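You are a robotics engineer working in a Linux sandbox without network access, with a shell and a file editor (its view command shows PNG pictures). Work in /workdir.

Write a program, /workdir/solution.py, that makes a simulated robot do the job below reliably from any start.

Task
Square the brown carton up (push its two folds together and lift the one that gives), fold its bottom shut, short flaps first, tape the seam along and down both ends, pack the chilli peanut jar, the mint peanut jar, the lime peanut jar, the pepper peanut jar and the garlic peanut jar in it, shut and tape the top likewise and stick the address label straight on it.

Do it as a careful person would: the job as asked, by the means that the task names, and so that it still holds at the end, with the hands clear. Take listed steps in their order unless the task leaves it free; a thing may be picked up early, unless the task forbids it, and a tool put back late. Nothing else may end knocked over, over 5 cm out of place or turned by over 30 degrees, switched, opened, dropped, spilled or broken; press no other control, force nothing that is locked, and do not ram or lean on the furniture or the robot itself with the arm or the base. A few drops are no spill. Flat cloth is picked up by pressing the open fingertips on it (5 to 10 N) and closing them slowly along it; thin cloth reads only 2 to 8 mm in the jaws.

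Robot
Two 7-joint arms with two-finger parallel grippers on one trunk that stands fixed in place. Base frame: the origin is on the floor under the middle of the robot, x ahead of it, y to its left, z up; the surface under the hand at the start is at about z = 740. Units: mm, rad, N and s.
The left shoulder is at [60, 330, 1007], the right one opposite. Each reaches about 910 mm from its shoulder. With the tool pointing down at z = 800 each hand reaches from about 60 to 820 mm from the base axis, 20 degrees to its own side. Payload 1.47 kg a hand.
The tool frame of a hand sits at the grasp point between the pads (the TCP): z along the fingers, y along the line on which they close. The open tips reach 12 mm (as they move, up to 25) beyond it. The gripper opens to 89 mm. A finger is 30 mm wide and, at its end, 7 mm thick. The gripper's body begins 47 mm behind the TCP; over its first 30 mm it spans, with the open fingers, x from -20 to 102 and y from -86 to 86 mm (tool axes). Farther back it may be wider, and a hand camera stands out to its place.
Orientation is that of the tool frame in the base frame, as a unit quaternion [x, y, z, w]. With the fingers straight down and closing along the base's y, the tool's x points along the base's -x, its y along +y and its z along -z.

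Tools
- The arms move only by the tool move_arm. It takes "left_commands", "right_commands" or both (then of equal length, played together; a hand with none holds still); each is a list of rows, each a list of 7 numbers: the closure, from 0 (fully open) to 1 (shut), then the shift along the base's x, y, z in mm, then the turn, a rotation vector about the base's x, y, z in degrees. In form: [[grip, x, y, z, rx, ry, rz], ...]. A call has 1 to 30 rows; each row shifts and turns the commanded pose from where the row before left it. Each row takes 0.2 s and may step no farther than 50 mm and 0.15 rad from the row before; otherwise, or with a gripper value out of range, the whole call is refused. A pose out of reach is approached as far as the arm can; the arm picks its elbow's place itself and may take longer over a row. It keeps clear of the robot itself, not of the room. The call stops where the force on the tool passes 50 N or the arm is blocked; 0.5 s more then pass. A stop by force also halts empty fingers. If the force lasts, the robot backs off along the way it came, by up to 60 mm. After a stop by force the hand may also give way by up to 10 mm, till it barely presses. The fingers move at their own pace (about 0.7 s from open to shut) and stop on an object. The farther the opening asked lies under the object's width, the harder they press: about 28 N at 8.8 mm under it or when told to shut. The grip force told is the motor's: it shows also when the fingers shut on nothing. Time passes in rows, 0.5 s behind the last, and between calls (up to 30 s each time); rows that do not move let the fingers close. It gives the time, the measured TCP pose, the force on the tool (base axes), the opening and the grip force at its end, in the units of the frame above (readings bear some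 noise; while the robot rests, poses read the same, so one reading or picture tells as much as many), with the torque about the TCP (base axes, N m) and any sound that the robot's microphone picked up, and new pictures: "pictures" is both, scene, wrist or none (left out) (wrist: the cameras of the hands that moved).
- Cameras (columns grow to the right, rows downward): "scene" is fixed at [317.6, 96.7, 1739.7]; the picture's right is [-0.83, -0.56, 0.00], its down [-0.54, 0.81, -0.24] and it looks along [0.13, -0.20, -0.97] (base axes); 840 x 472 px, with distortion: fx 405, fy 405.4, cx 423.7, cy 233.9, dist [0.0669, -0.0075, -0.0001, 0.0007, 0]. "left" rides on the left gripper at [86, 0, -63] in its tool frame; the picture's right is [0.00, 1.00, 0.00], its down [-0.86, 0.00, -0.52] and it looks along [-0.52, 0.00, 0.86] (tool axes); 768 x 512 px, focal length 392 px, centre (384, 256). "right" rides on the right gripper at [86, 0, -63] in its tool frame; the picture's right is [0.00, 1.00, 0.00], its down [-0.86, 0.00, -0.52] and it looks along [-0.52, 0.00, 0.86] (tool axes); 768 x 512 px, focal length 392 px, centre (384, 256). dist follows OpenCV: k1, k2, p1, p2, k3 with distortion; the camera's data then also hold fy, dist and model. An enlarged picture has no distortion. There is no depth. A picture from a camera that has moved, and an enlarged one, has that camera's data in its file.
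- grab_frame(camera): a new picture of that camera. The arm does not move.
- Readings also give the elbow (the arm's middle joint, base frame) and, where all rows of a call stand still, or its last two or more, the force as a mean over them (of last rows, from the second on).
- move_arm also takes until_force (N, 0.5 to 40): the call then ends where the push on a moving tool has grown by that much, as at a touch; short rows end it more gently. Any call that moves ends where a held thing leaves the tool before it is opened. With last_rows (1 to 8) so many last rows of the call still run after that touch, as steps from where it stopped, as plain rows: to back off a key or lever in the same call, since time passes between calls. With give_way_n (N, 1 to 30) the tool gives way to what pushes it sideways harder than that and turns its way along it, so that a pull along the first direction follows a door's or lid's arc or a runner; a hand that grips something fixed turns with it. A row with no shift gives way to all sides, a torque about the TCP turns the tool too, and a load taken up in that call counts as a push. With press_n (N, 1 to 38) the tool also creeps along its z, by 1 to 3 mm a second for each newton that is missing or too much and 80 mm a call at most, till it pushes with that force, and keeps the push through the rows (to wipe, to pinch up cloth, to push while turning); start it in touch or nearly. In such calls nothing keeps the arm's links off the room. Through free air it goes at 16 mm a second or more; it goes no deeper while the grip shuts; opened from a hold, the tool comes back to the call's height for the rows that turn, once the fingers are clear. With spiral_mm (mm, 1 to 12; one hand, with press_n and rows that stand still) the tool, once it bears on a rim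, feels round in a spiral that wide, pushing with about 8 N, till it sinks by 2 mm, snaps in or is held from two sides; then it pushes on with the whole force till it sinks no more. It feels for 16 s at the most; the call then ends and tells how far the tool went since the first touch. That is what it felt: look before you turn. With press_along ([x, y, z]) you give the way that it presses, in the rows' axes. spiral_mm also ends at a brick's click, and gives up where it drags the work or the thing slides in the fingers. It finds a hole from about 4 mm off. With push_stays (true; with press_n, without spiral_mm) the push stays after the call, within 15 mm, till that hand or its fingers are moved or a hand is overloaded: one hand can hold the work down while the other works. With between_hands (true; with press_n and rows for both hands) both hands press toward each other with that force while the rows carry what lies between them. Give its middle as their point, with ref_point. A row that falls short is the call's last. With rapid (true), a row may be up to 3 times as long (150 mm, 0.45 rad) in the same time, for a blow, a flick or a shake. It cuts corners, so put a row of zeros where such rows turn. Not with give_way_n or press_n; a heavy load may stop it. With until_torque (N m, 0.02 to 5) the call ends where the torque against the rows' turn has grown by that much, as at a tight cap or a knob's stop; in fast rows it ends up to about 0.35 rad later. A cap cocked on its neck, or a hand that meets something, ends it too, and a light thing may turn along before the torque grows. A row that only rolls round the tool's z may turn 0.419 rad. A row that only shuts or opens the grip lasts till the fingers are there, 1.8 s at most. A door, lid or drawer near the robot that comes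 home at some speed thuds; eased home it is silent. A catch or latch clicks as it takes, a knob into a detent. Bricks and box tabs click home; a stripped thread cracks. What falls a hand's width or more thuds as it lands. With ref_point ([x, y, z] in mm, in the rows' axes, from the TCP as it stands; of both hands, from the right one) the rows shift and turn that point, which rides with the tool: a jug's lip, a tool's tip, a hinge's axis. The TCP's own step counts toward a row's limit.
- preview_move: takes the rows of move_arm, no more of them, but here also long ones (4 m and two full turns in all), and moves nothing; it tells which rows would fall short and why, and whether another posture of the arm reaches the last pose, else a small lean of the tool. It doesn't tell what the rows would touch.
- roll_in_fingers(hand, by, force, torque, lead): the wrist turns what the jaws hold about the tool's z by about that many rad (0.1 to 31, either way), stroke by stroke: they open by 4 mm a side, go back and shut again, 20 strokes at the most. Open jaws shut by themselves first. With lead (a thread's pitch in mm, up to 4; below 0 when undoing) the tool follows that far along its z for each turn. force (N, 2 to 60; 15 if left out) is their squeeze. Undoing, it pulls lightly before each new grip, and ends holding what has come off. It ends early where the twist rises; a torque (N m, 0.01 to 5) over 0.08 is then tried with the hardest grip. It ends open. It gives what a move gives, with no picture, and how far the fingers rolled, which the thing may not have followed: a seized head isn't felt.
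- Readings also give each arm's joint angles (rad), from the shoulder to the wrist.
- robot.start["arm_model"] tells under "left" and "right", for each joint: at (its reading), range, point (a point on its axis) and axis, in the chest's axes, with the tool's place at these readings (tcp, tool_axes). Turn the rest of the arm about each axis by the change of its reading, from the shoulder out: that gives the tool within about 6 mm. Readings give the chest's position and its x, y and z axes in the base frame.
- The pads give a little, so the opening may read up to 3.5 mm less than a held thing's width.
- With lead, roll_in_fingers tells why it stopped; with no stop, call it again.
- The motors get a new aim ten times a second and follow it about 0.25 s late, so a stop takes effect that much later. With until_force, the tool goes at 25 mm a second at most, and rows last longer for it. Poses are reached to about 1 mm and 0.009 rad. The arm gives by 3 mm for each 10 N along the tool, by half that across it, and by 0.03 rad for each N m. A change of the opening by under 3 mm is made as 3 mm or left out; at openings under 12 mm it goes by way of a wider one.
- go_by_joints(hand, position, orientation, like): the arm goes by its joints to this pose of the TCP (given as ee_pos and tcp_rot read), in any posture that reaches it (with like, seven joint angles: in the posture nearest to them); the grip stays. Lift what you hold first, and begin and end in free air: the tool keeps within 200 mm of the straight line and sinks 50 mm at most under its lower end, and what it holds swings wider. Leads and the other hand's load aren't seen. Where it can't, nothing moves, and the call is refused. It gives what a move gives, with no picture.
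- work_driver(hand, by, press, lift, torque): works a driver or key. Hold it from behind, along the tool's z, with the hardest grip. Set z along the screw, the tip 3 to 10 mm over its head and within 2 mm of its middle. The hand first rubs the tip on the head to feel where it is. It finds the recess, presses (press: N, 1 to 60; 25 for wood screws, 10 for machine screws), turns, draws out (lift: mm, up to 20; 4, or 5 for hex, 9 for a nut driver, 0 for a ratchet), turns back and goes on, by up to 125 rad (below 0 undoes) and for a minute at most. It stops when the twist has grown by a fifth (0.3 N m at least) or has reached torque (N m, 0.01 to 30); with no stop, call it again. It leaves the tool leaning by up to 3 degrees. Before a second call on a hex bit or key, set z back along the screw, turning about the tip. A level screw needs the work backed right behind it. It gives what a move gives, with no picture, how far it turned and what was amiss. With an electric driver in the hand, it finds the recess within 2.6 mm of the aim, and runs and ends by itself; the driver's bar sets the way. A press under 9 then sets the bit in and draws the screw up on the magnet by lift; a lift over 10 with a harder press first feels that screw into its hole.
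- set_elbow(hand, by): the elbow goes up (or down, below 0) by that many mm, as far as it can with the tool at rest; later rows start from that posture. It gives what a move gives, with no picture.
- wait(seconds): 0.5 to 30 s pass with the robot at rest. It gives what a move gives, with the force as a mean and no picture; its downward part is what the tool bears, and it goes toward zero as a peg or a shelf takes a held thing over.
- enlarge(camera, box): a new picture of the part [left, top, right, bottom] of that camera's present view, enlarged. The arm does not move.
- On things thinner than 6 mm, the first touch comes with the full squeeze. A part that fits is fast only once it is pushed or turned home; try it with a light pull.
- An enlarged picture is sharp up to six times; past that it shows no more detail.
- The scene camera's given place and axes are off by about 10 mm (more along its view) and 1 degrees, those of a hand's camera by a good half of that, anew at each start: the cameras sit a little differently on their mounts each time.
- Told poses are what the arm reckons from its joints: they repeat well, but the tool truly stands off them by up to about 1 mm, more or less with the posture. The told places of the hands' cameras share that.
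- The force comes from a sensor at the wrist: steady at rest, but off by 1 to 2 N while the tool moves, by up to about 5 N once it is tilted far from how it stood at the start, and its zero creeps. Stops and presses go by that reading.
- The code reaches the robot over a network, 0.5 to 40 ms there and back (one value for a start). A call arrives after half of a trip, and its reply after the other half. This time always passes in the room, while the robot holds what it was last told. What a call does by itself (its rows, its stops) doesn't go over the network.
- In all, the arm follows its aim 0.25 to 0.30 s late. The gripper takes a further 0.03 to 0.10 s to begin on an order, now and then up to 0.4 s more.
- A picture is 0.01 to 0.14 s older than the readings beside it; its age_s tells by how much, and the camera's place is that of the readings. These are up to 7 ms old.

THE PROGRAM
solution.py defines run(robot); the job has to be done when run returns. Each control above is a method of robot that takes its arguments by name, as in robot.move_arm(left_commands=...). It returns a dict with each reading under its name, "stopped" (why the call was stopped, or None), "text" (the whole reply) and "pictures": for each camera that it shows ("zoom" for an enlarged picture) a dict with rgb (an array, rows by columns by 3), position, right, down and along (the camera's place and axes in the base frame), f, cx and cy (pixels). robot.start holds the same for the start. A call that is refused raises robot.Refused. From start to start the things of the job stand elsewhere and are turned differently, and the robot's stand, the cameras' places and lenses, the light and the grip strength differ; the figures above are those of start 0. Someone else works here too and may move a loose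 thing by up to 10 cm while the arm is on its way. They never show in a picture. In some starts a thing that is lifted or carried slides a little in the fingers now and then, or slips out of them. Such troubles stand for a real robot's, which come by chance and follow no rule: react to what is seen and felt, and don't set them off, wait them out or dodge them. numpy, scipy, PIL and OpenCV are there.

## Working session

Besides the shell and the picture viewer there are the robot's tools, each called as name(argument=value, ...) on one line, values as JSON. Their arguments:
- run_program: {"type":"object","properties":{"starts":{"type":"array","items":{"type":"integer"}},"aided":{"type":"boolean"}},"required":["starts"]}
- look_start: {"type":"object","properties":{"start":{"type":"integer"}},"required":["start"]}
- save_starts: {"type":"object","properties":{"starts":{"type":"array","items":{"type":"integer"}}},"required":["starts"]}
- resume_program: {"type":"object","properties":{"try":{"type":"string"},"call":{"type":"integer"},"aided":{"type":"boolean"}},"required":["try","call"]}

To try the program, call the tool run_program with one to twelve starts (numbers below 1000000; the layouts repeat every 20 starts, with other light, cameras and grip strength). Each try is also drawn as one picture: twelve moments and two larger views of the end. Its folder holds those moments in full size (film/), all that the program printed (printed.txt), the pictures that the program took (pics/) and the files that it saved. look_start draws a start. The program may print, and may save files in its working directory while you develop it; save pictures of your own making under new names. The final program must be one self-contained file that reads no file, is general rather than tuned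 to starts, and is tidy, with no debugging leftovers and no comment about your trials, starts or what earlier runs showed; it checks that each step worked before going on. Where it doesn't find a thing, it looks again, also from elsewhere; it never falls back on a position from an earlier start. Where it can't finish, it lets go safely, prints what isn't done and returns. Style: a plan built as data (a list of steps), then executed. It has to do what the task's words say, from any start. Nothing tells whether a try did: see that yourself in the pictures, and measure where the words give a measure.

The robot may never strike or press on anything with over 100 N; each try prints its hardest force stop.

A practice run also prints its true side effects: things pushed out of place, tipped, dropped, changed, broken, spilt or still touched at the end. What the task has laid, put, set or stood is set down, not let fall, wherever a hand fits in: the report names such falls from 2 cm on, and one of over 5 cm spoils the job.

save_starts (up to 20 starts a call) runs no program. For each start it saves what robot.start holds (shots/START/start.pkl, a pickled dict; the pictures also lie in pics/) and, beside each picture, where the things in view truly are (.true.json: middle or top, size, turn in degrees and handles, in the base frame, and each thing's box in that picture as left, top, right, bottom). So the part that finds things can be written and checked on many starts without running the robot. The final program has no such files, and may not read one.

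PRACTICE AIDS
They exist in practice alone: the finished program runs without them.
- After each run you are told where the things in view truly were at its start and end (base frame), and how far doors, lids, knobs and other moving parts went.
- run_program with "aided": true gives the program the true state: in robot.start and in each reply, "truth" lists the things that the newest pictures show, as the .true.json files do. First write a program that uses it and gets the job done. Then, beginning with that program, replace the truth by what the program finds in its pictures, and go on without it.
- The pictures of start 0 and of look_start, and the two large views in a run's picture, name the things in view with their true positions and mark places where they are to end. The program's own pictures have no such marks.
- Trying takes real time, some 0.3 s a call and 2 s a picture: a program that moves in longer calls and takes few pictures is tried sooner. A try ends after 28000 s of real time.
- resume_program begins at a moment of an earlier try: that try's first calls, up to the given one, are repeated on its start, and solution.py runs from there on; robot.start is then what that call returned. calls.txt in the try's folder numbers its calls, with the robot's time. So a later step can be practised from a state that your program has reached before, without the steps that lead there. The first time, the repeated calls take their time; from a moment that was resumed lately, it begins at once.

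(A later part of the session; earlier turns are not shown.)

```bash
cd /workdir; cat my/p0_core.py
```

```text
"""Squares up a flat carton, tapes its bottom, packs five jars, tapes its top and labels it.

The job is the list PLAN at the end of this file. Lengths are in mm, forces in N and angles in degrees,
except for joint angles. In the standing carton's axes, u runs along the seam, away from the robot, and v to its left.
"""
import re
from collections import namedtuple
from contextlib import suppress
from itertools import combinations, product

import cv2
import numpy as np
from scipy.ndimage import map_coordinates
from scipy.optimize import least_squares, minimize
from scipy.spatial.transform import Rotation

# ---------------------------------------------------------------- geometry

HANDS = ('left', 'right')
JAWS = 89.0
WRIST = 255.0    # how far the wrist lies behind the TCP
SHOULDERS = {'left': (60, 330, 1007), 'right': (60, -330, 1007)}


def V(*a):
    return np.array(a, float)


def unit(a):
    return np.asarray(a, float) / np.linalg.norm(a)


def sin(a):
    return np.sin(np.radians(a))


def cos(a):
    return np.cos(np.radians(a))


def rx(a):
    return Rotation.from_euler('x', a, degrees=True).as_matrix()


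def ry(a):
    return Rotation.from_euler('y', a, degrees=True).as_matrix()


def rz(a):
    return Rotation.from_euler('z', a, degrees=True).as_matrix()


def wrap(a, period=360):
    return (a + period / 2) % period - period / 2


def turn_between(A, B):
    return Rotation.from_matrix(B @ A.T).as_rotvec()


def bearing(hand, p):
    """The direction of a place from a shoulder; the hand's camera can face up to 167 degrees either side of it."""
    x, y, _ = p - SHOULDERS[hand]
    return np.degrees(np.arctan2(y, x))


def tips(opening):
    """How far the fingertips reach beyond the TCP."""
    return 12 + 12.5 * np.sqrt(max(0, 1 - (opening / JAWS) ** 2))


def hand_outline(pose):
    """Points on the fingers, the gripper's body and its camera."""
    y, z = pose.opening / 2, tips(pose.opening)
    boxes = [((-25, 25), (-52, 52), (-130, -47)), ((75, 110), (-20, 20), (-100, -58)),
             ((-55, -28), (-20, 20), (-120, -82))]
    for s in (1, -1):
        boxes.append(((-15, 15), (s * y, s * (y + 12)), (z - 45, z)))
        boxes += [((-12, 12), (s * y, s * (y + out)), (-70, front)) for out, front in ((18, -20), (31, -34), (45, -48))]
    points = [point for spans in boxes for point in product(*[np.linspace(a, b, 5) for a, b in spans])]
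    return pose.p + points @ pose.R.T


UP = V(0, 0, 1)
DOWN = np.diag([-1.0, 1.0, -1.0])    # fingers down, camera toward -x
ACROSS = rz(90) @ DOWN               # fingers down, camera toward -y
AHEAD = rz(180) @ DOWN               # fingers down, camera toward +x


class Pose(namedtuple('Pose', 'p R opening')):
    """A hand's place, orientation and opening."""

    def shifted(self, d):
        return self._replace(p=self.p + d)

    def opened(self, opening):
        return self._replace(opening=opening)

    def toward(self, other, t):
        R = Rotation.from_rotvec(turn_between(self.R, other.R) * t).as_matrix() @ self.R
        return Pose(self.p + (other.p - self.p) * t, R, self.opening + (other.opening - self.opening) * t)


class Frame:
    """A level frame: its origin and its yaw (degrees) in the base frame."""

    def __init__(self, origin, yaw):
        self.origin, self.yaw, self.R = V(*origin), yaw, rz(yaw)

    def point(self, *p):
        return self.origin + self.R @ V(*p)

    def local(self, p):
        return (np.asarray(p) - self.origin) @ self.R

    def shifted(self, *d):
        return Frame(self.point(*d), self.yaw)

    def at_height(self, z):
        return Frame((*self.origin[:2], z), self.yaw)

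    def toward(self, other, t):
        return Frame(self.origin + (other.origin - self.origin) * t, self.yaw + (other.yaw - self.yaw) * t)

    def near(self, other, distance, turn=180):
        return np.linalg.norm(self.origin - other.origin) <= distance and abs(wrap(self.yaw - other.yaw)) <= turn

    def hand(self, p, R, opening=0, part=None):
        """The pose that puts a part of the tool (the middle of the fingertips, if none is named) at p."""
        part = (0, 0, tips(opening)) if part is None else part
        return Pose(self.point(*p) - self.R @ R @ V(*part), self.R @ R, opening)


# ---------------------------------------------------------------- moving

class Failed(Exception):
    """A step could not be finished."""


class OutOfReach(Failed):
    """A hand could only go part of the way."""


class Unseen(Failed):
    """A thing is not near where it was."""


class Missed(Failed):
    """The fingers have not got a thing, or have lost it; the step may be tried again."""


class Arms:
    """Keeps the commanded poses and turns lists of poses into rows."""

    def __init__(self, robot):
        self.robot, self.reply = robot, robot.start
        self.aim = {h: Pose(self.place(h), self.axes(h), self.opening(h)) for h in HANDS}
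        self.zero = {h: np.zeros(3) for h in HANDS}
        self.holds = {h: None for h in HANDS}
        self.heard = ''

    def place(self, hand):
        return V(*self.reply[hand + '_ee_pos'])

    def axes(self, hand):
        return Rotation.from_quat(self.reply[hand + '_tcp_rot']).as_matrix()

    def opening(self, hand):
        return self.reply[hand + '_grip_width']

    def force(self, hand):
        return V(*self.reply.get(hand + '_mean force', self.reply[hand + '_contact_force'])) - self.zero[hand]

    def take(self, reply):
        self.reply = reply
        self.heard += ' ' + (reply.get('heard') or '')

    def adopt(self, *hands):
        """Takes the measured poses as the commanded ones."""
        for h in hands:
            self.aim[h] = Pose(self.place(h), self.axes(h), self.aim[h].opening)

    def tare(self, *hands):
        """Zeroes the force and the tracking error of hands that stand free."""
        self.take(self.robot.wait(seconds=0.5))
        self.adopt(*hands)
        for h in hands:
            self.zero[h] = self.zero[h] + self.force(h)

    def spell_out(self, ways, step, turn):
        """The hands' ways as equally long lists of poses, one for each row."""
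        track = {h: [self.aim[h]] for h in ways}
        for k in range(max(map(len, ways.values()))):
            legs = {h: (track[h][-1], way[min(k, len(way) - 1)]) for h, way in ways.items()}
            rows = max(max(np.linalg.norm(b.p - a.p) / step, np.degrees(np.linalg.norm(turn_between(a.R, b.R))) / turn)
                       for a, b in legs.values())
            rows = max(1, int(np.ceil(rows)))
            for h, (a, b) in legs.items():
                track[h] += [a.toward(b, (i + 1) / rows) for i in range(rows)]
        return {h: poses[1:] for h, poses in track.items()}

    def rows(self, hand, poses):
        return [np.r_[np.clip(1 - b.opening / JAWS, 0, 1), b.p - a.p, np.degrees(turn_between(a.R, b.R))].tolist()
                for a, b in zip([self.aim[hand]] + poses, poses)]

    def go(self, left=None, right=None, step=45, turn=8, rest=0, **options):
        """Moves through lists of poses. Returns True if a touch that was asked for ended the move."""
        ways = {h: list(way) + [way[-1]] * rest for h, way in zip(HANDS, (left, right)) if way}
        track = self.spell_out(ways, step, turn) if ways else {}
        while any(track.values()):
            before = dict(self.aim)
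            commands = {h + '_commands': self.rows(h, poses[:30]) for h, poses in track.items()}
            self.take(self.robot.move_arm(**commands, **options))
            stopped = self.reply['stopped'] or ''
            row = re.search(r'row (\d+)', stopped)
            done = int(row.group(1)) if row else 30
            for h, poses in track.items():
                self.aim[h] = poses[:done][-1]
            if not stopped and 'out of reach' not in self.reply['text']:
                track = {h: poses[30:] for h, poses in track.items()}
                continue
            self.adopt(*HANDS)
            if 'as much as was asked' in stopped:
                idle = {h: [before[h]] for h in HANDS if h not in track}
                if any(np.linalg.norm(way[0].p - self.aim[h].p) > 2 for h, way in idle.items()):
                    self.go(**idle, step=4)
                return True
            if 'held thing left' not in stopped:
                raise Failed(stopped) if stopped else OutOfReach('a pose is out of reach')
            hand = 'left' if 'left hand' in stopped else 'right'
            self.check_hold(hand)
            track = self.spell_out({h: track[h][done - 1:] if h in track else [before[h]] for h in HANDS}, step, turn)
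        return False

    def check_hold(self, hand):
        """Called when something is felt to leave a hand; that only matters if the hand was meant to hold it."""
        lost, self.holds[hand] = self.holds[hand], None
        if lost:
            raise Missed('the %s has slipped out of the fingers' % lost)

    def move(self, hand, *poses, **options):
        return self.go(**{hand: poses}, **options)

    def shift(self, hand, d, **options):
        return self.move(hand, self.aim[hand].shifted(d), **options)

    def rise(self, hand, z):
        if self.aim[hand].p[2] < z:
            self.shift(hand, (z - self.aim[hand].p[2]) * UP, step=30)

    def set_jaws(self, hand, opening):
        self.move(hand, self.aim[hand].opened(opening))

    def grasp(self, hand, name, width, opening=0):
        """Closes the fingers on a thing; if they do not stop at its width, opens them and draws back."""
        before = self.aim[hand]
        self.set_jaws(hand, opening)
        if abs(self.opening(hand) - width) > 2.2 and not DRY:
            self.move(hand, before)
            self.shift(hand, 90 * UP, step=20)
            raise Missed('the %s is not between the fingers' % name)
        self.holds[hand] = name

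    def release(self, hand, opening):
        self.holds[hand] = None
        self.set_jaws(hand, opening)

    def pose_at(self, hand, angles):
        """Where the joint angles put the hand."""
        start = self.robot.start
        model, chest = start['arm_model'][hand], np.array(start['chest axes']).T
        p, R = V(*model['tcp']), np.array(model['tool_axes']).T
        turns = Rotation.from_rotvec(np.array(model['axis']) * (angles - model['at'])[:, None]).as_matrix()
        for point, turn in zip(model['point'][::-1], turns[::-1]):
            p, R = point + turn @ (p - point), turn @ R
        return Pose(start['chest position'] + chest @ p, chest @ R, self.aim[hand].opening)

    def angles_for(self, hand, pose, posture):
        """The joint angles that give the pose, with the upper arm turned as in the posture given."""
        def miss(angles):
            there = self.pose_at(hand, angles)
            return np.r_[(there.p - pose.p) / 300, turn_between(pose.R, there.R),
                         (angles - posture) * (0.002, 0.002, 0.03, 0.002, 0.002, 0.002, 0.002)]

        return least_squares(miss, posture, bounds=np.array(self.robot.start['arm_model'][hand]['range']).T).x

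    def swing(self, hand, pose, posture, halvings=2):
        """Goes by the joints, through free air, into a posture like the one given; if refused, in two halves."""
        like = self.angles_for(hand, pose, posture)
        try:
            self.take(self.robot.go_by_joints(hand=hand, position=pose.p.tolist(), like=like.tolist(),
                                              orientation=Rotation.from_matrix(pose.R).as_quat().tolist()))
        except self.robot.Refused as refusal:
            print('   refused', refusal, np.round(like, 2).tolist())  #dev
            if not halvings:
                raise Failed(str(refusal)) from None
            between = (like + self.reply[hand + '_joint angles']) / 2
            midway = self.pose_at(hand, between)._replace(p=(self.place(hand) + pose.p) / 2)
            self.swing(hand, midway, between, halvings - 1)
            self.swing(hand, pose, like, halvings - 1)
            return
        self.adopt(hand)
        if self.reply['stopped']:
            if 'held thing left' in self.reply['stopped']:
                self.check_hold(hand)
            raise Failed(self.reply['stopped'])

    def press(self, hand, way, force, tries=4):
        """Corrects the commanded pose along a direction until the hand pushes that way with the force given."""
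        for _ in range(tries):
            missing = force + self.force(hand) @ way
            if abs(missing) < 0.15 * force:
                return
            self.shift(hand, way * np.clip(missing * 0.4, -6, 6), step=4, rest=2)

    def bear_down(self, hand, most, force):
        """Lowers a hand, by so many mm at most, until it touches, and presses there."""
        self.tare(hand)
        if not self.shift(hand, -most * UP, step=3, until_force=3) and not DRY:
            raise Failed('the %s hand meets nothing' % hand)
        self.press(hand, -UP, force)
```

```bash
cd /workdir; cat my/p2_a.py; cat my/p3_plan.py
```

```text
# ---------------------------------------------------------------- the carton

TABLE, BOARD = 740.0, 750.0
TABLE_EDGE, SIDE_WALL = 295.0, 495.0
JAR_RADIUS, LID_RADIUS, JAR_HEIGHT = 26.0, 23.3, 76.0
LONG, SHORT = 117.0, 96.5            # from the carton's middle to the hinges of its short and long flaps
FLAP = 97.0                          # from a flap's hinge to its edge
HOLD_U = -62.0                       # where along the seam the left hand holds the flaps down
FOLD_A, FOLD_C = 115.0, -305.0       # the outer folds of the flat carton, from the middle of its lower long wall
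WORK = Frame((510, -148, 0), -42)    # where both hands and the tape gun can get at the carton
PACK = Frame((435, -140, 0), -70)    # where the left hand reaches both it and the jars
BOTTOM_UP, UPRIGHT = TABLE + 193.5, TABLE + 98.0    # the height of its upper hinges

# Rough joint angles that tell the arm which of its postures to take for a pose.
POSTURES = {
    'left looking': (0.15, -0.4, 0.3, 2.08, 0.12, 1.45, -2.55),
    'right looking': (0.4, -0.25, 0.1, 1.92, 0.02, 1.56, -2.55),
    'lift fold': (0.54, 0.27, 0.2, 1.77, -0.21, 1.21, 0.49),
    'push fold': (0.17, -0.19, -0.3, 2.35, -0.4, 0.91, 1.13),
    'left at flap': (0.2, 0.3, 0.7, 1.6, 0.2, 1.2, -1.5),
    'right at flap': (0.05, 0.0, 0.1, 1.9, 0.08, 1.2, -0.7),
    'right folding': (0.04, 0.17, 0.12, 1.8, 0.08, 1.1, 2.4),
    'left at end': (0.7, -0.28, 0.3, 2.4, -1.4, 0.6, -0.5),
    'left at lying end': (0.4, 0.0, 0.5, 2.4, -2.3, 0.5, 0.0),
    'right at lying end': (-0.3, 0.3, 0.0, 2.1, 0.6, 1.2, -1.3),
    'right at end': (-0.3, 0.75, 0.11, 1.43, 0.8, 1.53, -1.58),
    'over jars': (0.15, -0.1, 0.45, 1.92, 0.05, 1.3, 0.05),
    'with label': (0.55, 0.45, 0.2, 2.2, 0.8, -0.75, 1.2),
    'at feeder': (0.4, 0.45, 0.0, 1.55, 0.4, 0.9, 2.0),
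    'over label': (0.2, 0.05, 0.05, 1.9, 0.0, 1.2, 0.95),
    'over gun': (-0.3, -0.3, -0.25, 2.45, 0.2, 0.65, 2.4),
    'over fallen gun': (-0.4, 0.0, -0.1, 1.95, 0.0, 1.25, 0.0),
}

FLAT_CARTON = Shape('flat carton', [('brown', box((-146, 146), (-306, 114), (1, 8)))], 20)
GUN_ROLL = (130, 27)     # the middle of the tape roll, from the gun's handle
GUN = Shape('tape gun', [('red', box((-57.5, 69), (-10, 10), (-13, 13.5))), ('red', drum(*GUN_ROLL, 37, (26,)))], 14)
LABEL = Shape('address label', [('white', box((-57.5, 57.5), (-46, 46), (0,)))], 12)
LIDS = {name: Disc(name + ' jar', colour, LID_RADIUS, JAR_HEIGHT) for name, colour in
        dict(chilli='red', mint='green', lime='yellow', pepper='grey', garlic='purple').items()}
SURVEY = [  # for each hand: its place, its turn about the vertical and its lean
    (((390, 160, 1080), 5, 0), ((400, -150, 1080), -5, 8)),
    (((480, 180, 1060), 15, 25), ((520, -260, 1040), -15, -5)),
    (((560, 60, 1060), 50, 5), ((560, -380, 1060), -45, 22)),
    (((620, 130, 1040), 95, 28), ((600, -330, 1050), -70, 0)),
    (((620, 110, 1060), 140, 5), ((620, -400, 1060), -120, 22)),
]


def standing(carton, top):
    """The squared carton, from the table up to a height over its upper hinges."""
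    body = box((-LONG - 2, LONG + 2), (-SHORT - 2, SHORT + 2), (TABLE - carton.origin[2], top), 5)
    return Shape('carton', [('brown', body)], 20)


def survey(job):
    """Looks over the table from several sides, which calibrates the cameras, and finds the things."""
    arms, shots = job.arms, []
    stations = [{h: Pose(V(*p), rz(yaw) @ ry(lean) @ DOWN, JAWS) for h, (p, yaw, lean) in zip(HANDS, pair)}
                for pair in SURVEY]
    for h in HANDS:
        arms.swing(h, stations[0][h], POSTURES[h + ' looking'])
    for poses in stations:
        arms.go(**{h: [pose] for h, pose in poses.items()}, rest=2, pictures='wrist')
        shots.append(arms.reply['pictures'])
    views = {}
    for h in HANDS:
        pictures = [shot[h] for shot in shots]
        job.mounts[h] = calibrate(pictures, Pose(arms.place(h), arms.axes(h), JAWS))
        job.casts[h] = colour_cast(pictures)
        views[h] = [View(p, job.mounts[h], job.casts[h]) for p in pictures]

    def spot(shape, hand, middle, reach, swing):
        frame, fit = shape.locate(views[hand][:4], Frame(middle, 0), reach, swing)
        if fit > shape.least_fit:
            return frame
        return job.find(shape, Frame(middle, 0), hand, reach=2 * reach, swing=2 * swing)

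    job.carton = spot(FLAT_CARTON, 'right', (480, -140, TABLE), 100, 40)
    job.gun = spot(GUN, 'right', (410, -540, TABLE + 29), 90, 30)
    job.label = spot(LABEL, 'left', (690, 100, TABLE + 75), 80, 40)
    job.jars = {name: spot(lid, 'left', (460, 130, BOARD), 160, 0) for name, lid in LIDS.items()}


def jars_moved(job):
    """Notes where the jars stand that are in view. Returns whether one of them is not where it was."""
    views, before = job.look('left'), dict(job.jars)
    for name, foot in before.items():
        seen, fit = LIDS[name].locate(views, foot, 110, 0)
        if fit > Disc.least_fit:
            job.jars[name] = seen
    return not all(job.jars[name].near(foot, 7) for name, foot in before.items())


def gaps_to_jars(job, points, but=None):
    """How near the points come to each standing jar."""
    offsets = [points - foot.origin for name, foot in job.jars.items() if name != but]
    return [np.maximum(np.hypot(d[:, 0], d[:, 1]) - JAR_RADIUS, d[:, 2] - JAR_HEIGHT).min() for d in offsets]


def free_lane(job, flat, left):
    """Where along the folds to work, so that the left hand clears the jars and the right one the tape roll."""
    x, y, _ = flat.local(job.gun.point(*GUN_ROLL, 0))

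    def merit(lane):
        gaps = gaps_to_jars(job, hand_outline(left.shifted(lane * flat.R[:, 0])))
        return min(*gaps, np.hypot(x - lane, y - FOLD_C + 41) - 66, 10) - 0.01 * abs(lane)

    return max(range(-30, 31, 5), key=merit)


def open_carton(job):
    """Pushes the two folds together, lifts the one that gives and bends the tube past square, so that it stays open."""
    arms, flat, lane = job.arms, job.carton, 0

    def pusher(y, z, lean, edge=-15):
        return flat.hand((lane, y, z), rx(lean - 90) @ ACROSS, part=(edge, 0, tips(0)))

    def lifter(y, z, lean=12):
        return flat.hand((lane, y, z), rx(lean) @ AHEAD, part=(0, 6.5, tips(0)))

    def fold_c(angle):
        return FOLD_C + min(135, 220 * (1 - cos(angle)))

    def push(angle, squeeze):
        return pusher(fold_c(angle) - 1 + squeeze, np.interp(angle, [20, 40, 60, 90], [0.5, 4, 7, 14]),
                      np.interp(angle, [35, 60, 90], [72, 88, 120]))

    def lift(angle, squeeze):
        arm = 230 - squeeze
        return lifter(fold_c(angle) + 193 + arm * cos(angle),
                      3 + arm * sin(angle) - np.interp(angle, [0, 50, 70], [9, 7, 8]),
                      np.interp(angle, [50, 90], [12, 2]))

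    def top(angle, dz):
        return pusher(fold_c(90) + 135 + 230 * cos(angle), 5 + 230 * sin(angle) + dz, 122, 15)

    def beside_folds(*heights):
        return dict(left=[lifter(FOLD_A + 5, z + 0.5, 15) for z in heights],
                    right=[pusher(FOLD_C - 12, z, 72) for z in heights])

    def over_folds(frame):
        nonlocal flat
        job.carton = flat = frame
        return beside_folds(105)

    def back_out(angle, trouble):
        back = range(angle, 0, -10)
        arms.go(left=[lift(a, along) for a in back], right=[push(a, 0) for a in back], step=10)
        arms.go(**beside_folds(12, 105), step=15)
        raise Missed(trouble)

    arms.go(left=[arms.aim['left'].opened(0)], right=[arms.aim['right'].opened(0)])
    arms.swing('left', lifter(FOLD_A + 14, 220), POSTURES['lift fold'])
    arms.swing('right', pusher(FOLD_C - 14, 220, 72), POSTURES['push fold'])
    job.carton = flat = job.close_in(FLAT_CARTON, flat, over_folds)
    jars_moved(job)
    lane = free_lane(job, flat, lifter(FOLD_A + 5, 2, 15))
    print('   lane', lane, np.round(gaps_to_jars(job, hand_outline(lifter(FOLD_A + 5, 2, 15))), 1))  #dev
    arms.go(**beside_folds(105, 45), step=20)
    arms.tare(*HANDS)
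    if arms.go(**beside_folds(2), step=5, until_force=6):
        back_out(0, 'something is in the way of the fingers')
    along = 7
    for _ in range(4):
        arms.go(left=[lift(2, along)], right=[push(2, along)], step=4, rest=2)
        missing = 18 - arms.force('left') @ flat.R[:, 1]
        show(arms, 'squeeze %.1f' % along, K=flat)
        if abs(missing) < 2:
            break
        along += np.clip(0.5 * missing, -4, 4)
    if missing > 6 and not DRY:
        back_out(0, 'the folds are not between the fingers')
    squeeze = along
    for angle in range(10, 91, 10):
        squeeze = np.interp(angle, [10, 40], [squeeze, 3])
        try:
            arms.go(left=[lift(angle - 5, along), lift(angle, along)],
                    right=[push(angle - 5, squeeze), push(angle, squeeze)], step=10, rest=1)
        except Failed:
            back_out(angle, 'the folds have jammed')
        show(arms, 'lift %d' % angle, K=flat)
        felt = arms.force('left') @ flat.R @ V(0, cos(angle), sin(angle))
        if (felt < 1.5 or angle >= 40 and np.linalg.norm(arms.force('right')) > 20) and not DRY:
            back_out(angle, 'the fold does not rise')
        along += 0.5 * (np.interp(angle, [10, 30, 50, 70], [10, 5, 5, 6]) - felt)
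    show(arms, 'along %.1f' % along, K=flat)

    aside = arms.aim['right'].shifted(flat.R @ V(0, -25, 15))
    arms.move('right', aside, aside.shifted(flat.R @ V(0, -25, 245)), top(90, 25), top(90, 9))
    arms.tare('right')
    arms.press('right', -UP, 5, tries=8)
    dz = arms.aim['right'].p[2] - top(90, 0).p[2]
    show(arms, 'top %.1f' % dz, K=flat)
    aside = arms.aim['left'].shifted(flat.R @ V(0, 30, 15))
    arms.move('left', aside, aside.shifted(flat.R @ V(0, 60, 0)))
    for angle in (100, 110, 120, 127, 115, 100, 91):
        arms.move('right', top(angle, dz), step=10, rest=1)
        dz += 0.25 * (arms.force('right')[2] - 5)
    show(arms, 'bent %.1f' % dz, K=flat)
    if arms.force('right')[2] < 2 and not DRY:
        raise Failed('the carton has not stayed open')
    job.carton = flat.shifted(0, fold_c(90) + 95, LONG + 1)


Clasp = namedtuple('Clasp', 'droop left right')    # how far the hands point down, and where their cameras face


def clasp(hand, middle, roll, half, style):
    """A shut fingertip against one of two opposite walls; the walls face along the frame's y."""
    s, R = 1 if hand == 'left' else -1, getattr(style, hand)
    return middle.hand((0, s * half, 0), ry(roll) @ rx(s * (style.droop - 90)) @ R,
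                       part=(0, s * 6.5 * -R[1, 1], tips(0)))


def both_clasp(stations, half, style):
    return {h: [clasp(h, middle, roll, half, style) for middle, roll in stations] for h in HANDS}


def squeeze_walls(arms, middle, roll, half, style, force=7):
    """Closes both hands on two walls; returns the half distance at which they press with the force given."""
    arms.tare(*HANDS)
    for _ in range(6):
        arms.go(**both_clasp([(middle, roll)], half, style), step=4, rest=2)
        missing = force - (arms.force('left') - arms.force('right')) @ middle.R[:, 1] / 2
        show(arms, 'half %.1f' % half, K=middle)
        if abs(missing) < 1.2 or DRY:
            return half
        half -= np.clip(0.5 * missing, -3, 3)
    raise Failed('the carton is not between the hands')


def move_clasped(arms, middle, there, roll, turn, height, half, style):
    """Clasps the carton, lifts its middle to a height, rolls it by the turn on its way, sets it down and lets go."""
    pressing = squeeze_walls(arms, middle, roll, half - 3, style)
    start, end = middle.at_height(height), there.at_height(height)
    way = [(start.toward(end, t), roll + turn * t) for t in (0, 0.5, 1)] + [(there.shifted(0, 0, 15), roll + turn)]
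    arms.holds = dict.fromkeys(HANDS, 'carton')
    arms.go(**both_clasp(way, pressing, style), step=15, turn=4.5)
    arms.holds = dict.fromkeys(HANDS)
    arms.go(**both_clasp([(there, roll + turn)], pressing, style), step=5, rest=1)
    show(arms, 'down', K=there)
    arms.go(**both_clasp([(there, roll + turn)], half + 7, style), step=5)


def stand_carton(job):
    """Takes the lying tube between both hands, lays it straight ahead and stands it with its bottom flaps up."""
    arms, middle, style = job.arms, job.carton, Clasp(35, AHEAD, AHEAD)
    lying, upright = Frame((490, -175, middle.origin[2]), -3), Frame((490, -170, TABLE + 148), -18)
    arms.move('left', clasp('left', middle.shifted(0, 0, 60), 15, 130, style), clasp('left', middle, 15, 110, style))
    arms.move('left', clasp('left', middle, 15, SHORT + 2, style), step=4)
    above = arms.aim['right'].shifted(30 * UP)
    arms.move('right', above, above.shifted(middle.R @ V(0, -200, 0)),
              clasp('right', middle.shifted(0, 0, 100), 15, 140, style), clasp('right', middle, 15, 112, style))
    move_clasped(arms, middle, lying, 15, 0, TABLE + 135, SHORT, style)
    arms.go(**both_clasp([(lying, -40)], SHORT + 7, style))
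    move_clasped(arms, lying, upright, -40, 90, TABLE + 198, SHORT, style)
    arms.go(**both_clasp([(upright, 50)], 120, style), step=8)
    arms.go(**both_clasp([(upright.shifted(0, 0, 40), 10), (upright.shifted(0, 0, 190), -10)], 150, style))
    job.carton = upright.at_height(BOTTOM_UP)


def carry_carton(job, place):
    """Pinches both short flaps, which squares the carton, and takes it to the place given."""
    arms, shape = job.arms, standing(job.carton, FLAP)
    goal = place.at_height(job.carton.origin[2])

    def pinch(*stations):
        return {h: [frame.hand((u, 0, height), R, opening, part=(0, 0, 0)) for frame, height, opening in stations]
                for h, u, R in (('left', -LONG, rx(-22) @ ACROSS), ('right', LONG, rx(8) @ rz(180) @ ACROSS))}

    for h, (pose,) in pinch((job.carton, 190, 0)).items():
        arms.swing(h, pose, POSTURES[h + ' at flap'])
    for _ in range(3):
        carton = job.close_in(shape, job.carton, lambda frame: pinch((frame, 170, 56)))
        arms.go(**pinch((carton, 130, 56), (carton, 76, 56)), step=20)
        arms.go(**pinch((carton, 76, 0)))
        show(arms, 'pinched', K=carton)
        if all(arms.opening(h) > 1.5 for h in HANDS) or DRY:
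            way = [(carton.toward(goal, t), 82, 0) for t in np.linspace(0, 1, 5)]
            arms.go(**pinch(*way, (goal, 76, 0)), step=10, turn=3, rest=1)
            carton = goal
        show(arms, 'drawn', K=goal)
        arms.go(**pinch((carton, 76, 30)))
        arms.go(**pinch((carton, 130, 30), (carton, 170, 56)), rest=1)
        job.carton = job.find(shape, carton, *HANDS)
        if job.carton.near(goal, 14, 6):
            return
    raise Failed('the carton is not at its place')


def on_flap(carton, hinge, inward, R, angle, radius, gap=0, shift=(0, 0, 0), opening=0):
    """The fingertips' end face on a flap that is folded in by the angle given, its middle that far from the hinge."""
    inward = V(*inward)
    along, normal = inward * sin(angle) + UP * cos(angle), UP * sin(angle) - inward * cos(angle)
    corners = [R @ V(x, y, 0) for x in (15, -15) for y in (6.5, -6.5)]
    corner = min(corners, key=lambda p: p @ (normal - 0.05 * inward))
    face = unit(np.cross(np.cross(along, normal), R[:, 2]))
    face *= np.sign(face @ (inward + UP))
    p = V(*hinge) + along * (radius + corner @ (face - along)) + normal * (2 + gap - corner @ normal) + V(*shift)
    return carton.hand(p, R, opening)


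def find_seam(view, carton, reach, swing):
    """The carton's frame, set on the thin dark line between its long flaps; None if no such line shows."""
    grey = cv2.GaussianBlur(view.rgb.mean(2), (0, 0), 1.2)
    lines = np.minimum(1 - grey / (closed(grey, 15) + 1), 0.4)
    seam, darkness = view.trace(lines, carton.shifted(0, 0, 3.5), reach, swing)
    print('   seam', carton.local(seam.origin), seam.yaw - carton.yaw, round(darkness, 3))  #dev
    return seam.at_height(carton.origin[2]) if darkness > 0.12 else None


def fold_flaps(job):
    """Folds the short flaps, then the long ones. The left hand stays across the seam."""
    arms, carton = job.arms, job.carton

    def far_short(angle, gap=0, up=0, opening=0):
        R = rx(np.interp(angle, [52, 66, 85], [0, 14, 25])) @ ACROSS
        return on_flap(carton, (LONG, -14, 0), (-1, 0, 0), R, angle, 60, gap, (-0.76 * opening, 0, up), opening)

    def near_short(angle, gap=0, up=0):
        return on_flap(carton, (-LONG, 4, 0), (1, 0, 0), rx(-16) @ ry(-27) @ ACROSS, angle, 62, gap, (0, 0, up))

    def left_long(angle, gap=0, up=0, slide=0):
        R = rx(-35 * (1 - slide)) @ ry(-15 * slide) @ ACROSS
        hinge = HOLD_U - 10 * (1 - slide), SHORT, 3
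        return on_flap(carton, hinge, (0, -1, 0), R, angle, 64, gap, (0, -32.5 * slide, up))

    def right_long(angle, gap=0, up=0):
        return on_flap(carton, (45, -SHORT, 3), (0, 1, 0), rx(25) @ ry(10) @ ACROSS, angle, 66, gap, (0, 0, up))

    arms.swing('right', far_short(0, 18, 100), POSTURES['right folding'])
    arms.go(left=[near_short(0, 18, 65)], right=[far_short(0, 18, 65)])
    arms.go(left=[near_short(0, 15)], right=[far_short(0, 15)], step=20)
    arms.tare(*HANDS)
    for angles in (range(5, 46, 5), range(50, 91, 5)):
        arms.go(left=[near_short(a) for a in angles], right=[far_short(a) for a in angles], step=8, turn=4, rest=1)
        show(arms, 'short', K=carton)
    arms.go(left=[near_short(96)], right=[far_short(90, 2)] + [far_short(90, 3, 0, w) for w in range(12, 73, 10)]
            + [far_short(90, -3, 0, 72)], rest=1)
    show(arms, 'spread', K=carton)

    here = arms.aim['left']
    arms.move('left', here.shifted(carton.R @ V(-25, 10, 50)), here.shifted(carton.R @ V(-25, 40, 115)),
              left_long(0, 20, 60), left_long(0, 12))
    arms.move('left', *[left_long(a) for a in range(10, 81, 10)], step=8, rest=1)
    show(arms, 'left long', K=carton)
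    here = arms.aim['right']
    arms.go(left=[left_long(80), left_long(80), left_long(90, -7)],
            right=[here.shifted(carton.R @ V(0, -20, 45)), here.shifted(carton.R @ V(0, -50, 130)),
                   right_long(0, 25, 60), right_long(0, 12)])
    arms.move('right', *[right_long(a) for a in range(10, 91, 10)], step=8, rest=1)
    show(arms, 'right long', K=carton)
    arms.go(left=[left_long(90, 1, slide=t) for t in (0, 0.25, 0.5, 0.75, 1)] + [left_long(90, -7, slide=1)],
            right=[right_long(90, -5)], turn=5, rest=2)
    arms.press('left', -UP, 18)
    show(arms, 'held', K=carton)
    arms.move('right', right_long(90, 30), right_long(90, 30).shifted(carton.R @ V(30, -110, 110)))
    show(arms, 'right off', K=carton)
    arms.press('left', -UP, 22)
    seam = find_seam(*job.look('left'), carton, 20, 12)
    if not seam:
        raise Failed('the long flaps do not meet in a seam')
    job.carton = seam

# ---------------------------------------------------------------- the plan

Step = namedtuple('Step', 'goal action arguments tries', defaults=((), 1))


def shut_and_tape(side, leg):
    """The steps that shut one side; the tape reaches down each end by the leg."""
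    return [Step('square the carton for shutting its ' + side, carry_carton, (WORK,)),
            Step('fold its %s shut' % side, fold_flaps),
            Step('take the tape gun', take_gun, tries=3),
            Step('tape its ' + side, tape_seam, (leg,), tries=3),
            Step('put the tape gun back', put_gun_back)]


PLAN = [
    Step('find the things', survey),
    Step('open the flat carton', open_carton, tries=3),
    Step('stand it bottom up', stand_carton),
    *shut_and_tape('bottom', 50),
    Step('turn it over', turn_over),
    Step('draw it near the jars', carry_carton, (PACK,)),
    Step('make room for packing', clear_for_packing),
    *[Step('pack the %s peanut jar' % name, pack_jar, (name,), tries=4) for name in SLOTS],
    *shut_and_tape('top', 38),
    Step('peel the address label off its feeder', take_label, tries=3),
    Step('stick it on the carton', stick_label),
    Step('rub it down', rub_label),
]


def perform(job, step):
    for left in range(step.tries, 0, -1):
        try:
            return step.action(job, *step.arguments)
        except Missed as trouble:
            if left == 1:
                raise
            print('Trying again: %s.' % trouble)


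def let_go(job):
    """Sets down what the hands hold, opens them and lifts them clear."""
    arms = job.arms

    def set_down():
        if arms.holds['right'] == GUN.name:
            arms.rise('right', job.carton.origin[2] + 230)
            put_gun_back(job)
        down = {h: [pose.shifted((TABLE + 30 - pose.p[2]) * UP)] for h, pose in arms.aim.items() if arms.holds[h]}
        arms.go(**down, step=5, until_force=4)

    def open_fingers():
        for h in HANDS:
            arms.release(h, arms.opening(h) + 12)

    def lift():
        arms.go(**{h: [arms.aim[h].shifted(V(0, s * 15, 0)), arms.aim[h].shifted(V(0, s * 15, 120))]
                   for h, s in zip(HANDS, (1, -1))}, step=10, until_force=8)

    for action in (set_down, open_fingers, lift):
        with suppress(Failed, job.robot.Refused):
            action()


def run(robot):
    job = Job(robot)
    for k, step in enumerate(PLAN):
        try:
            perform(job, step)
        except (Failed, robot.Refused) as trouble:
            print('Stopped: %s.' % trouble)
            let_go(job)
            print('Not done: %s.' % '; '.join(later.goal for later in PLAN[k:]))
            return
    print('The carton is packed, taped and labelled.')
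```

View /workdir/runs/087_start102/film.png

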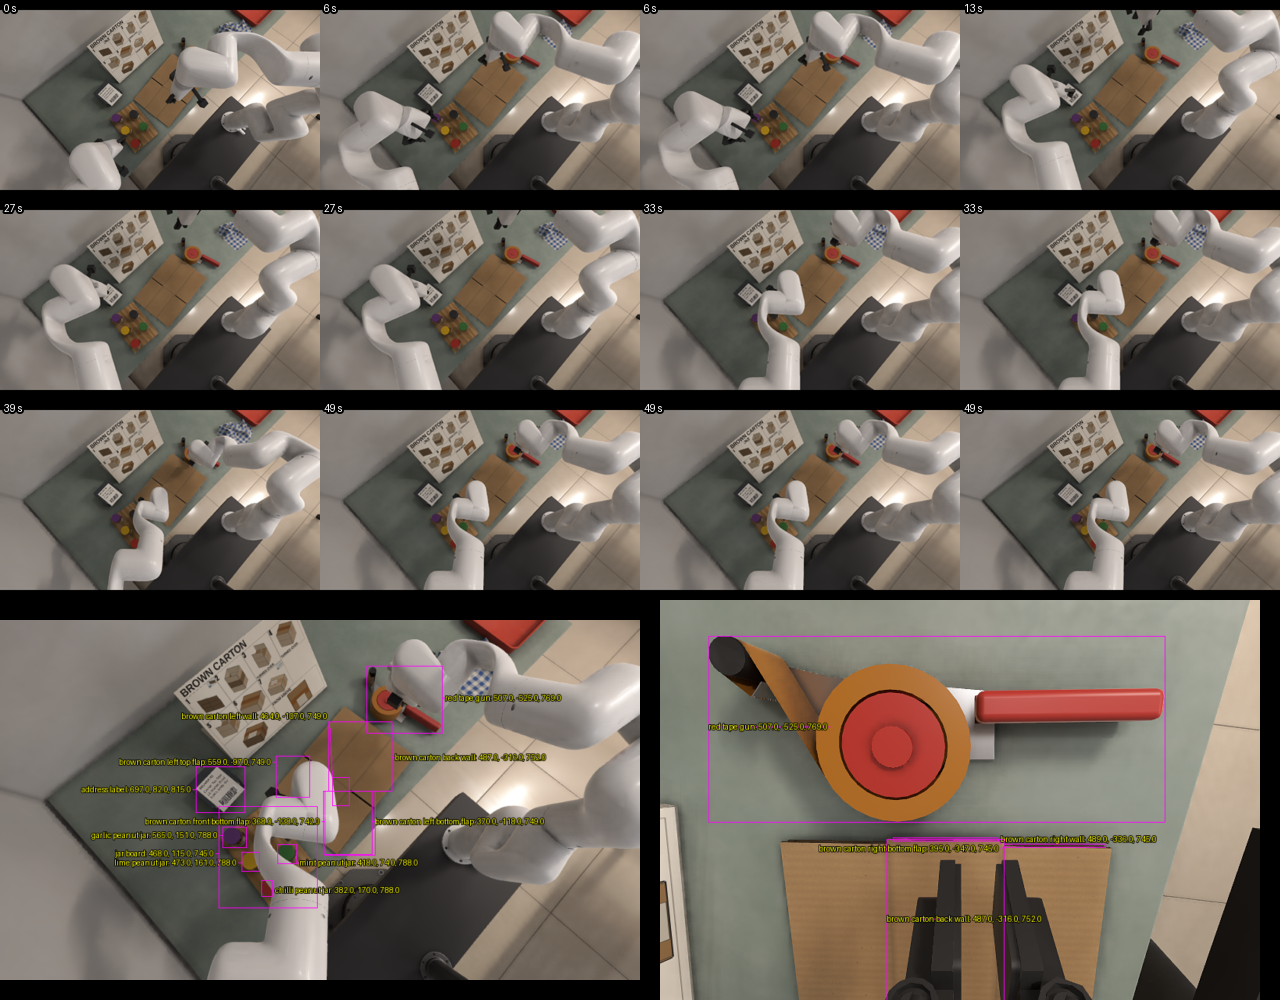

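```bash
cd /workdir; cat my/dev2.py; cat my/true_see.py; cat my/mk.sh; cat my/res.sh; cat my/final.py; cat my/why.sh; cat my/m.py
```

```text
import json, time as _time
np.set_printoptions(precision=1, suppress=True, linewidth=200)
KNOWN = ('time:', 'left_', 'right_', 'chest', 'left joints allow', 'right joints allow')
class Log:
    def __init__(s, robot):
        s._r = robot; s.n = 0; s.start = robot.start; s.Refused = robot.Refused; s.truth = {}
        s._take(robot.start)
        if 'arm_model' not in s.start: s.start = dict(s.start, arm_model=ARM_MODEL)
    def _take(s, r):
        s.seen = []
        for t in r.get('truth', []) or []:
            s.truth[t['name']] = t; s.seen.append(t['name'])
    def __getattr__(s, name):
        f = getattr(s._r, name)
        def call(**kw):
            r = f(**kw); s.n += 1; s._take(r)
            with open('states.jsonl', 'a') as fh: fh.write(json.dumps({'n': s.n, 'call': name, **{k: v for k, v in r.items() if k not in ('pictures', 'text')}}) + '\n')
            extra = [l for l in r['text'].split('\n') if l and not l.startswith(KNOWN) and 'so far' not in l]
            if extra and name not in ('enlarge','grab_frame'): print(f'   [{s.n} {name}]', ' | '.join(extra).replace('; the commanded pose is now the measured one','').replace('the force on the tool changed by as much as was asked','touch').split('; the commanded')[0][:300])
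            return r
        return call
    def carton(s):
        T = s.truth; c = T.get('brown carton') if 'brown carton' in s.seen else None
        o = f"   [{s.n}] carton {c['centre']} yaw {c['yaw']} tilt {c['tilt']} " if c else f'   [{s.n}] '
        c = T.get('brown carton inside') if 'brown carton inside' in s.seen else None
        if c: o += f"in {c['top']} "
        for n in sorted(s.seen, key=lambda n: n.split()[::-1]):
            t = T[n]
            if 'now' in t:
                w = n.split()[2:]
                o += ' ' + w[0][0].upper() + {'wall': 'w', 'top': 't', 'bottom': 'b'}[w[1]] + f"={t['now']:.0f}"
        print(o.replace('.0',''))
_print = print
def print(*a, **k):
    with open('log.txt', 'a') as f: _print(*a, **k, file=f)
DRY = 'DRY' in globals()
def show(arms, tag='', hs=HANDS, K=None):
    R = np.eye(3) if K is None else K.R
    print(f'[{arms.robot.n}]', tag, *[f"{h[0]} p{arms.place(h) if K is None else K.local(arms.place(h))} F{arms.force(h)@R} w{arms.opening(h)}" for h in hs])
def peek(arms, cam='scene'):
    arms.robot.grab_frame(camera=cam); arms.robot.carton()
def joints(arms):
    print('   q', *[np.round(arms.reply[h + '_joint angles'], 2).tolist() for h in HANDS])
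ARM_MODEL = {'left': {'at': [0.4105, -0.53023, 0.03246, 2.07851, 0.01588, 1.59296, -2.70317], 'range': [[-3.05433, 3.05433], [-2.02458, 2.05949], [-3.05433, 3.05433], [-0.05236, 3.15905], [-3.05433, 3.05433], [-1.65806, 3.10669], [-3.05433, 3.05433]], 'point': [[60.0, 330.0, 0.0], [60.0, 330.0, 0.0], [-75.9, 389.1, 252.8], [-35.0, 369.5, 279.3], [272.8, 223.6, 364.4], [272.8, 223.6, 364.4], [341.6, 191.3, 267.4]], 'axis': [[0.0, 0.0, -1.0], [0.3991, 0.9169, 0.0], [0.4637, -0.2018, -0.8627], [0.4246, 0.9052, 0.0164], [-0.905, 0.4249, -0.0223], [0.425, 0.9052, 0.0007], [-0.0004, -0.0005, 1.0]], 'slides': [False, False, False, False, False, False, False], 'tcp': [341.7, 191.4, 117.6], 'tool_axes': [[-1.0, 0.0004, -0.0004], [0.0004, 1.0, 0.0005], [0.0004, 0.0005, -1.0]]}, 'right': {'at': [0.78959, -0.27681, -0.13142, 2.03802, -0.03613, 1.37864, -2.47139], 'range': [[-3.05433, 3.05433], [-2.02458, 2.05949], [-3.05433, 3.05433], [-0.05236, 3.15905], [-3.05433, 3.05433], [-1.65806, 3.10669], [-3.05433, 3.05433]], 'point': [[60.0, -330.0, 0.0], [60.0, -330.0, 0.0], [3.6, -386.9, 281.8], [43.7, -356.2, 296.1], [320.6, -140.4, 306.6], [320.6, -140.4, 306.6], [380.1, -93.2, 209.6]], 'axis': [[0.0, 0.0, 1.0], [-0.7101, 0.7041, 0.0], [-0.1925, -0.1941, 0.9619], [-0.6151, 0.7876, 0.0358], [0.7693, 0.6096, -0.1912], [-0.621, 0.7838, 0.0004], [-0.0004, 0.0002, -1.0]], 'slides': [False, False, False, False, False, False, False], 'tcp': [380.1, -93.2, 59.8], 'tool_axes': [[-1.0, 0.0003, 0.0004], [0.0003, 1.0, 0.0002], [-0.0004, 0.0002, -1.0]]}}
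def snap(job, tag, K):
    if DRY: return
    job.robot.grab_frame(camera='right'); show(job.arms, tag, K=K); t = job.robot.truth['address label']; print('    ', K.local(t['centre']), round(t['yaw'] - K.yaw + 90, 1), {k: v for k, v in t.items() if k not in ('name','centre','size','yaw','box')})
import pickle
_Job = Job; _loc = {Shape: Shape.locate, Disc: Disc.locate}
LOG = None; FORCE_RETRY = False
def true_frame(name, guess):
    T = LOG.truth
    if DRY and not T:
        for c in ('scene', 'left', 'right'): T.update({t['name']: t for t in json.load(open(f'/workdir/shots/{TRY if TRY.isdigit() else TRY.split("start")[1]}/pics/000_{c}.true.json'))['things']})
    z = guess.origin[2]
    if name == 'flat carton': t = T['brown carton']; return Frame((*t['centre'][:2], z), t['yaw'] + 90)
    if name == 'tape gun':
        if DRY and 'red tape gun' not in T: import os; g = eval(os.environ.get('GUN', '411,-552,0')); return Frame((*g[:2], 769), g[2])
        t = T['red tape gun']; return Frame(t['handles'][0], t['yaw'])
    if name == 'address label': t = T[name]; return Frame((*t['centre'][:2], z), guess.yaw + wrap(t['yaw'] + 90 - guess.yaw, 180))
    if name.startswith('fallen'): t = T[name[7:].replace('jar', 'peanut jar')]; print('      truly', {k: v for k, v in t.items() if k not in ('name', 'size', 'box')}); return Frame((*t['centre'][:2], z), guess.yaw)
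    if name.endswith('jar'): t = T[name.replace('jar', 'peanut jar')]; return Frame(V(*t['centre']) - (0, 0, 38), guess.yaw)
    if name == 'carton' and not DRY:
        a, b = T['brown carton'], T['brown carton back wall']
        return Frame((*(V(*a['centre']) + b['centre'])[:2] / 2, z), guess.yaw + wrap(a['yaw'] - guess.yaw, 90))
def locate(shape, views, guess, reach, swing):
    try: true = true_frame(shape.name, guess)
    except KeyError: true = None
    if DRY: return (true if true and LOG.n < 9 else guess), 1
    t = _time.time(); frame, fit = _loc[type(shape)](shape, views, guess, reach, swing)
    print(f'[{LOG.n}] see {shape.name} {frame.origin} {frame.yaw:.1f} fit {fit:.2f} moved {np.linalg.norm(frame.origin - guess.origin):.0f}',
          f'err {true.local(frame.origin)} {frame.yaw - true.yaw:.1f}' if true else '', f'{_time.time() - t:.1f}s')
    pickle.dump(dict(views=[(cv2.imencode('.png', v.rgb)[1], v.f, v.middle, v.place, v.axes) for v in views], casts=[np.log(cv2.GaussianBlur(v.rgb.astype(np.float32), (0, 0), 0.8) + 6)[0, 0] - v.logs[0, 0] for v in views], shape=tuple(shape), guess=(guess.origin, guess.yaw), reach=reach, swing=swing,
                     found=(frame.origin, frame.yaw), true=true and (true.origin, true.yaw)), open(f'see_{LOG.n:03d}_{shape.name.split()[0]}.pkl', 'wb'))
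    return frame, fit
Shape.locate = Disc.locate = locate
if DRY:
    calibrate = lambda *a: np.zeros(6)
    colour_cast = lambda *a: np.zeros(3)
    find_seam = find_long_edges = lambda view, carton, *a: carton
    class View:
        def __init__(s, *a): s.place = V(0, 0, 2000)
class Job(_Job):
    def __init__(s, robot, state=None):
        global LOG
        LOG = Log(robot); _Job.__init__(s, LOG); s.casts = {h: np.zeros(3) for h in HANDS}
        for h in HANDS:
            if s.arms.aim[h].opening < 30: s.arms.aim[h] = s.arms.aim[h].opened(0)
        if state:
            F = lambda v: Frame(v[1], v[2]) if isinstance(v, tuple) and v[0] == 'F' else {k: F(x) for k, x in v.items()} if isinstance(v, dict) else V(*v) if isinstance(v, list) else v
            for k, v in state.items():
                if k == 'aim': s.arms.aim = {h: Pose(V(*p), np.array(R), o) for h, (p, R, o) in v.items()}
                elif k in ('zero', 'holds'): setattr(s.arms, k, F(v))
                else: setattr(s, k, F(v))
def dump(job):
    F = lambda v: ('F', v.origin.tolist(), float(v.yaw)) if isinstance(v, Frame) else {k: F(x) for k, x in v.items()} if isinstance(v, dict) else v.tolist() if isinstance(v, (np.ndarray, np.floating)) else v
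    d = {k: F(v) for k, v in vars(job).items() if k not in ('robot', 'arms')}
    d.update(zero=F(job.arms.zero), holds=job.arms.holds, aim={h: (p.p.tolist(), p.R.tolist(), float(p.opening)) for h, p in job.arms.aim.items()})
    open(f'job_{LOG.n}.txt', 'w').write(repr(d))
def attempt(job, *steps):
    try:
        for f in steps:
            f, *a = f if isinstance(f, tuple) else (f,)
            f(job, *a); print('==', f.__name__, job.robot.n, 't', round(job.arms.reply['time'])); joints(job.arms); dump(job)
    except (Failed, job.robot.Refused) as e:
        print('FAILED', e); show(job.arms); joints(job.arms); peek(job.arms)
def camera_at(target, distance, yaw, pitch, opening=0):
    R = rz(yaw) @ ry(31.15 - pitch) @ DOWN
    return Pose(V(*target) - R @ V(-0.517, 0, 0.856) * distance - R @ V(86, 0, -63), R, opening)
_perform = perform
def perform(job, step):
    try: _perform(job, step)
    except Exception as e:
        print('FAILED', step.goal, '|', e); show(job.arms); joints(job.arms)
        if not DRY:
            for c in ('left', 'right', 'scene'): job.robot.grab_frame(camera=c)
            job.robot.carton()
        raise
    print('==', PLAN.index(step), step.goal, job.robot.n, 't', round(job.arms.reply['time']), *[np.round(job.arms.reply[h + '_joint angles'], 2).tolist() for h in HANDS]); dump(job)
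def resume(robot, state, first, last=99):
    job = Job(robot, state=state)
    try:
        for step in PLAN[first:last + 1]: perform(job, step)
    except (Failed, robot.Refused): pass
#!/bin/bash
# usage: my/mk.sh TRY CALL [calls to draw] < tail.py
cd /workdir; cat my/p0_core.py my/p1_*.py my/p2_*.py my/p3_*.py my/dev2.py my/true_see.py - > solution.py; python3 my/fake.py "$@"
#!/bin/bash
# usage: my/res.sh RUN JOBN FIRST LAST [CALL] : builds solution.py that resumes from the dumped state, at PLAN[FIRST..LAST]
cd /workdir; d=$(ls -d runs/$1* | head -1); n=${5:-$2}
printf 'def run(robot):\n    resume(robot, %s, %s, %s)\n' "$(cat $d/job_$2.txt)" $3 $4 | my/mk.sh $(basename $d) $n
"""builds the final solution.py, without the development lines"""
import glob,re
parts=[open(f).read().strip('\n') for f in sorted(glob.glob('/workdir/my/p[0-3]_*.py'))]
s='\n\n\n'.join(parts)+'\n'
s=''.join(l for l in s.splitlines(True) if not l.rstrip().endswith('#dev') and not re.match(r'\s*(show|snap|joints|peek)\(',l))
s=s.replace(' and not DRY','').replace(' or DRY','')
assert 'DRY' not in s
compile(s,'solution.py','exec'); open('/workdir/solution.py','w').write(s); print(len(s.splitlines()),'lines')
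#!/bin/bash
# usage: my/why.sh RUN [n] : troubles and ends of all the starts of a run
for d in /workdir/runs/$1_start*; do echo "--- $(basename $d)"; grep -E "Trying|refused|leant|thud|passed its|blocked|FAILED|Stopped|out of reach" $d/log.txt | cut -c1-190; done
import sys,cv2,numpy as np
cols,w=int(sys.argv[1]),int(sys.argv[2]); ims=[]
for f in sys.argv[3:]:
    im=cv2.imread(f); im=cv2.resize(im,(w,w*2//3),interpolation=cv2.INTER_AREA); cv2.putText(im,f.replace('runs/','').replace('pics/','')[:-4],(4,14),0,0.45,(0,255,255),1); ims.append(im)
while len(ims)%cols: ims.append(ims[0]*0)
cv2.imwrite('my/a.png',np.vstack([np.hstack(ims[i:i+cols]) for i in range(0,len(ims),cols)]))
```

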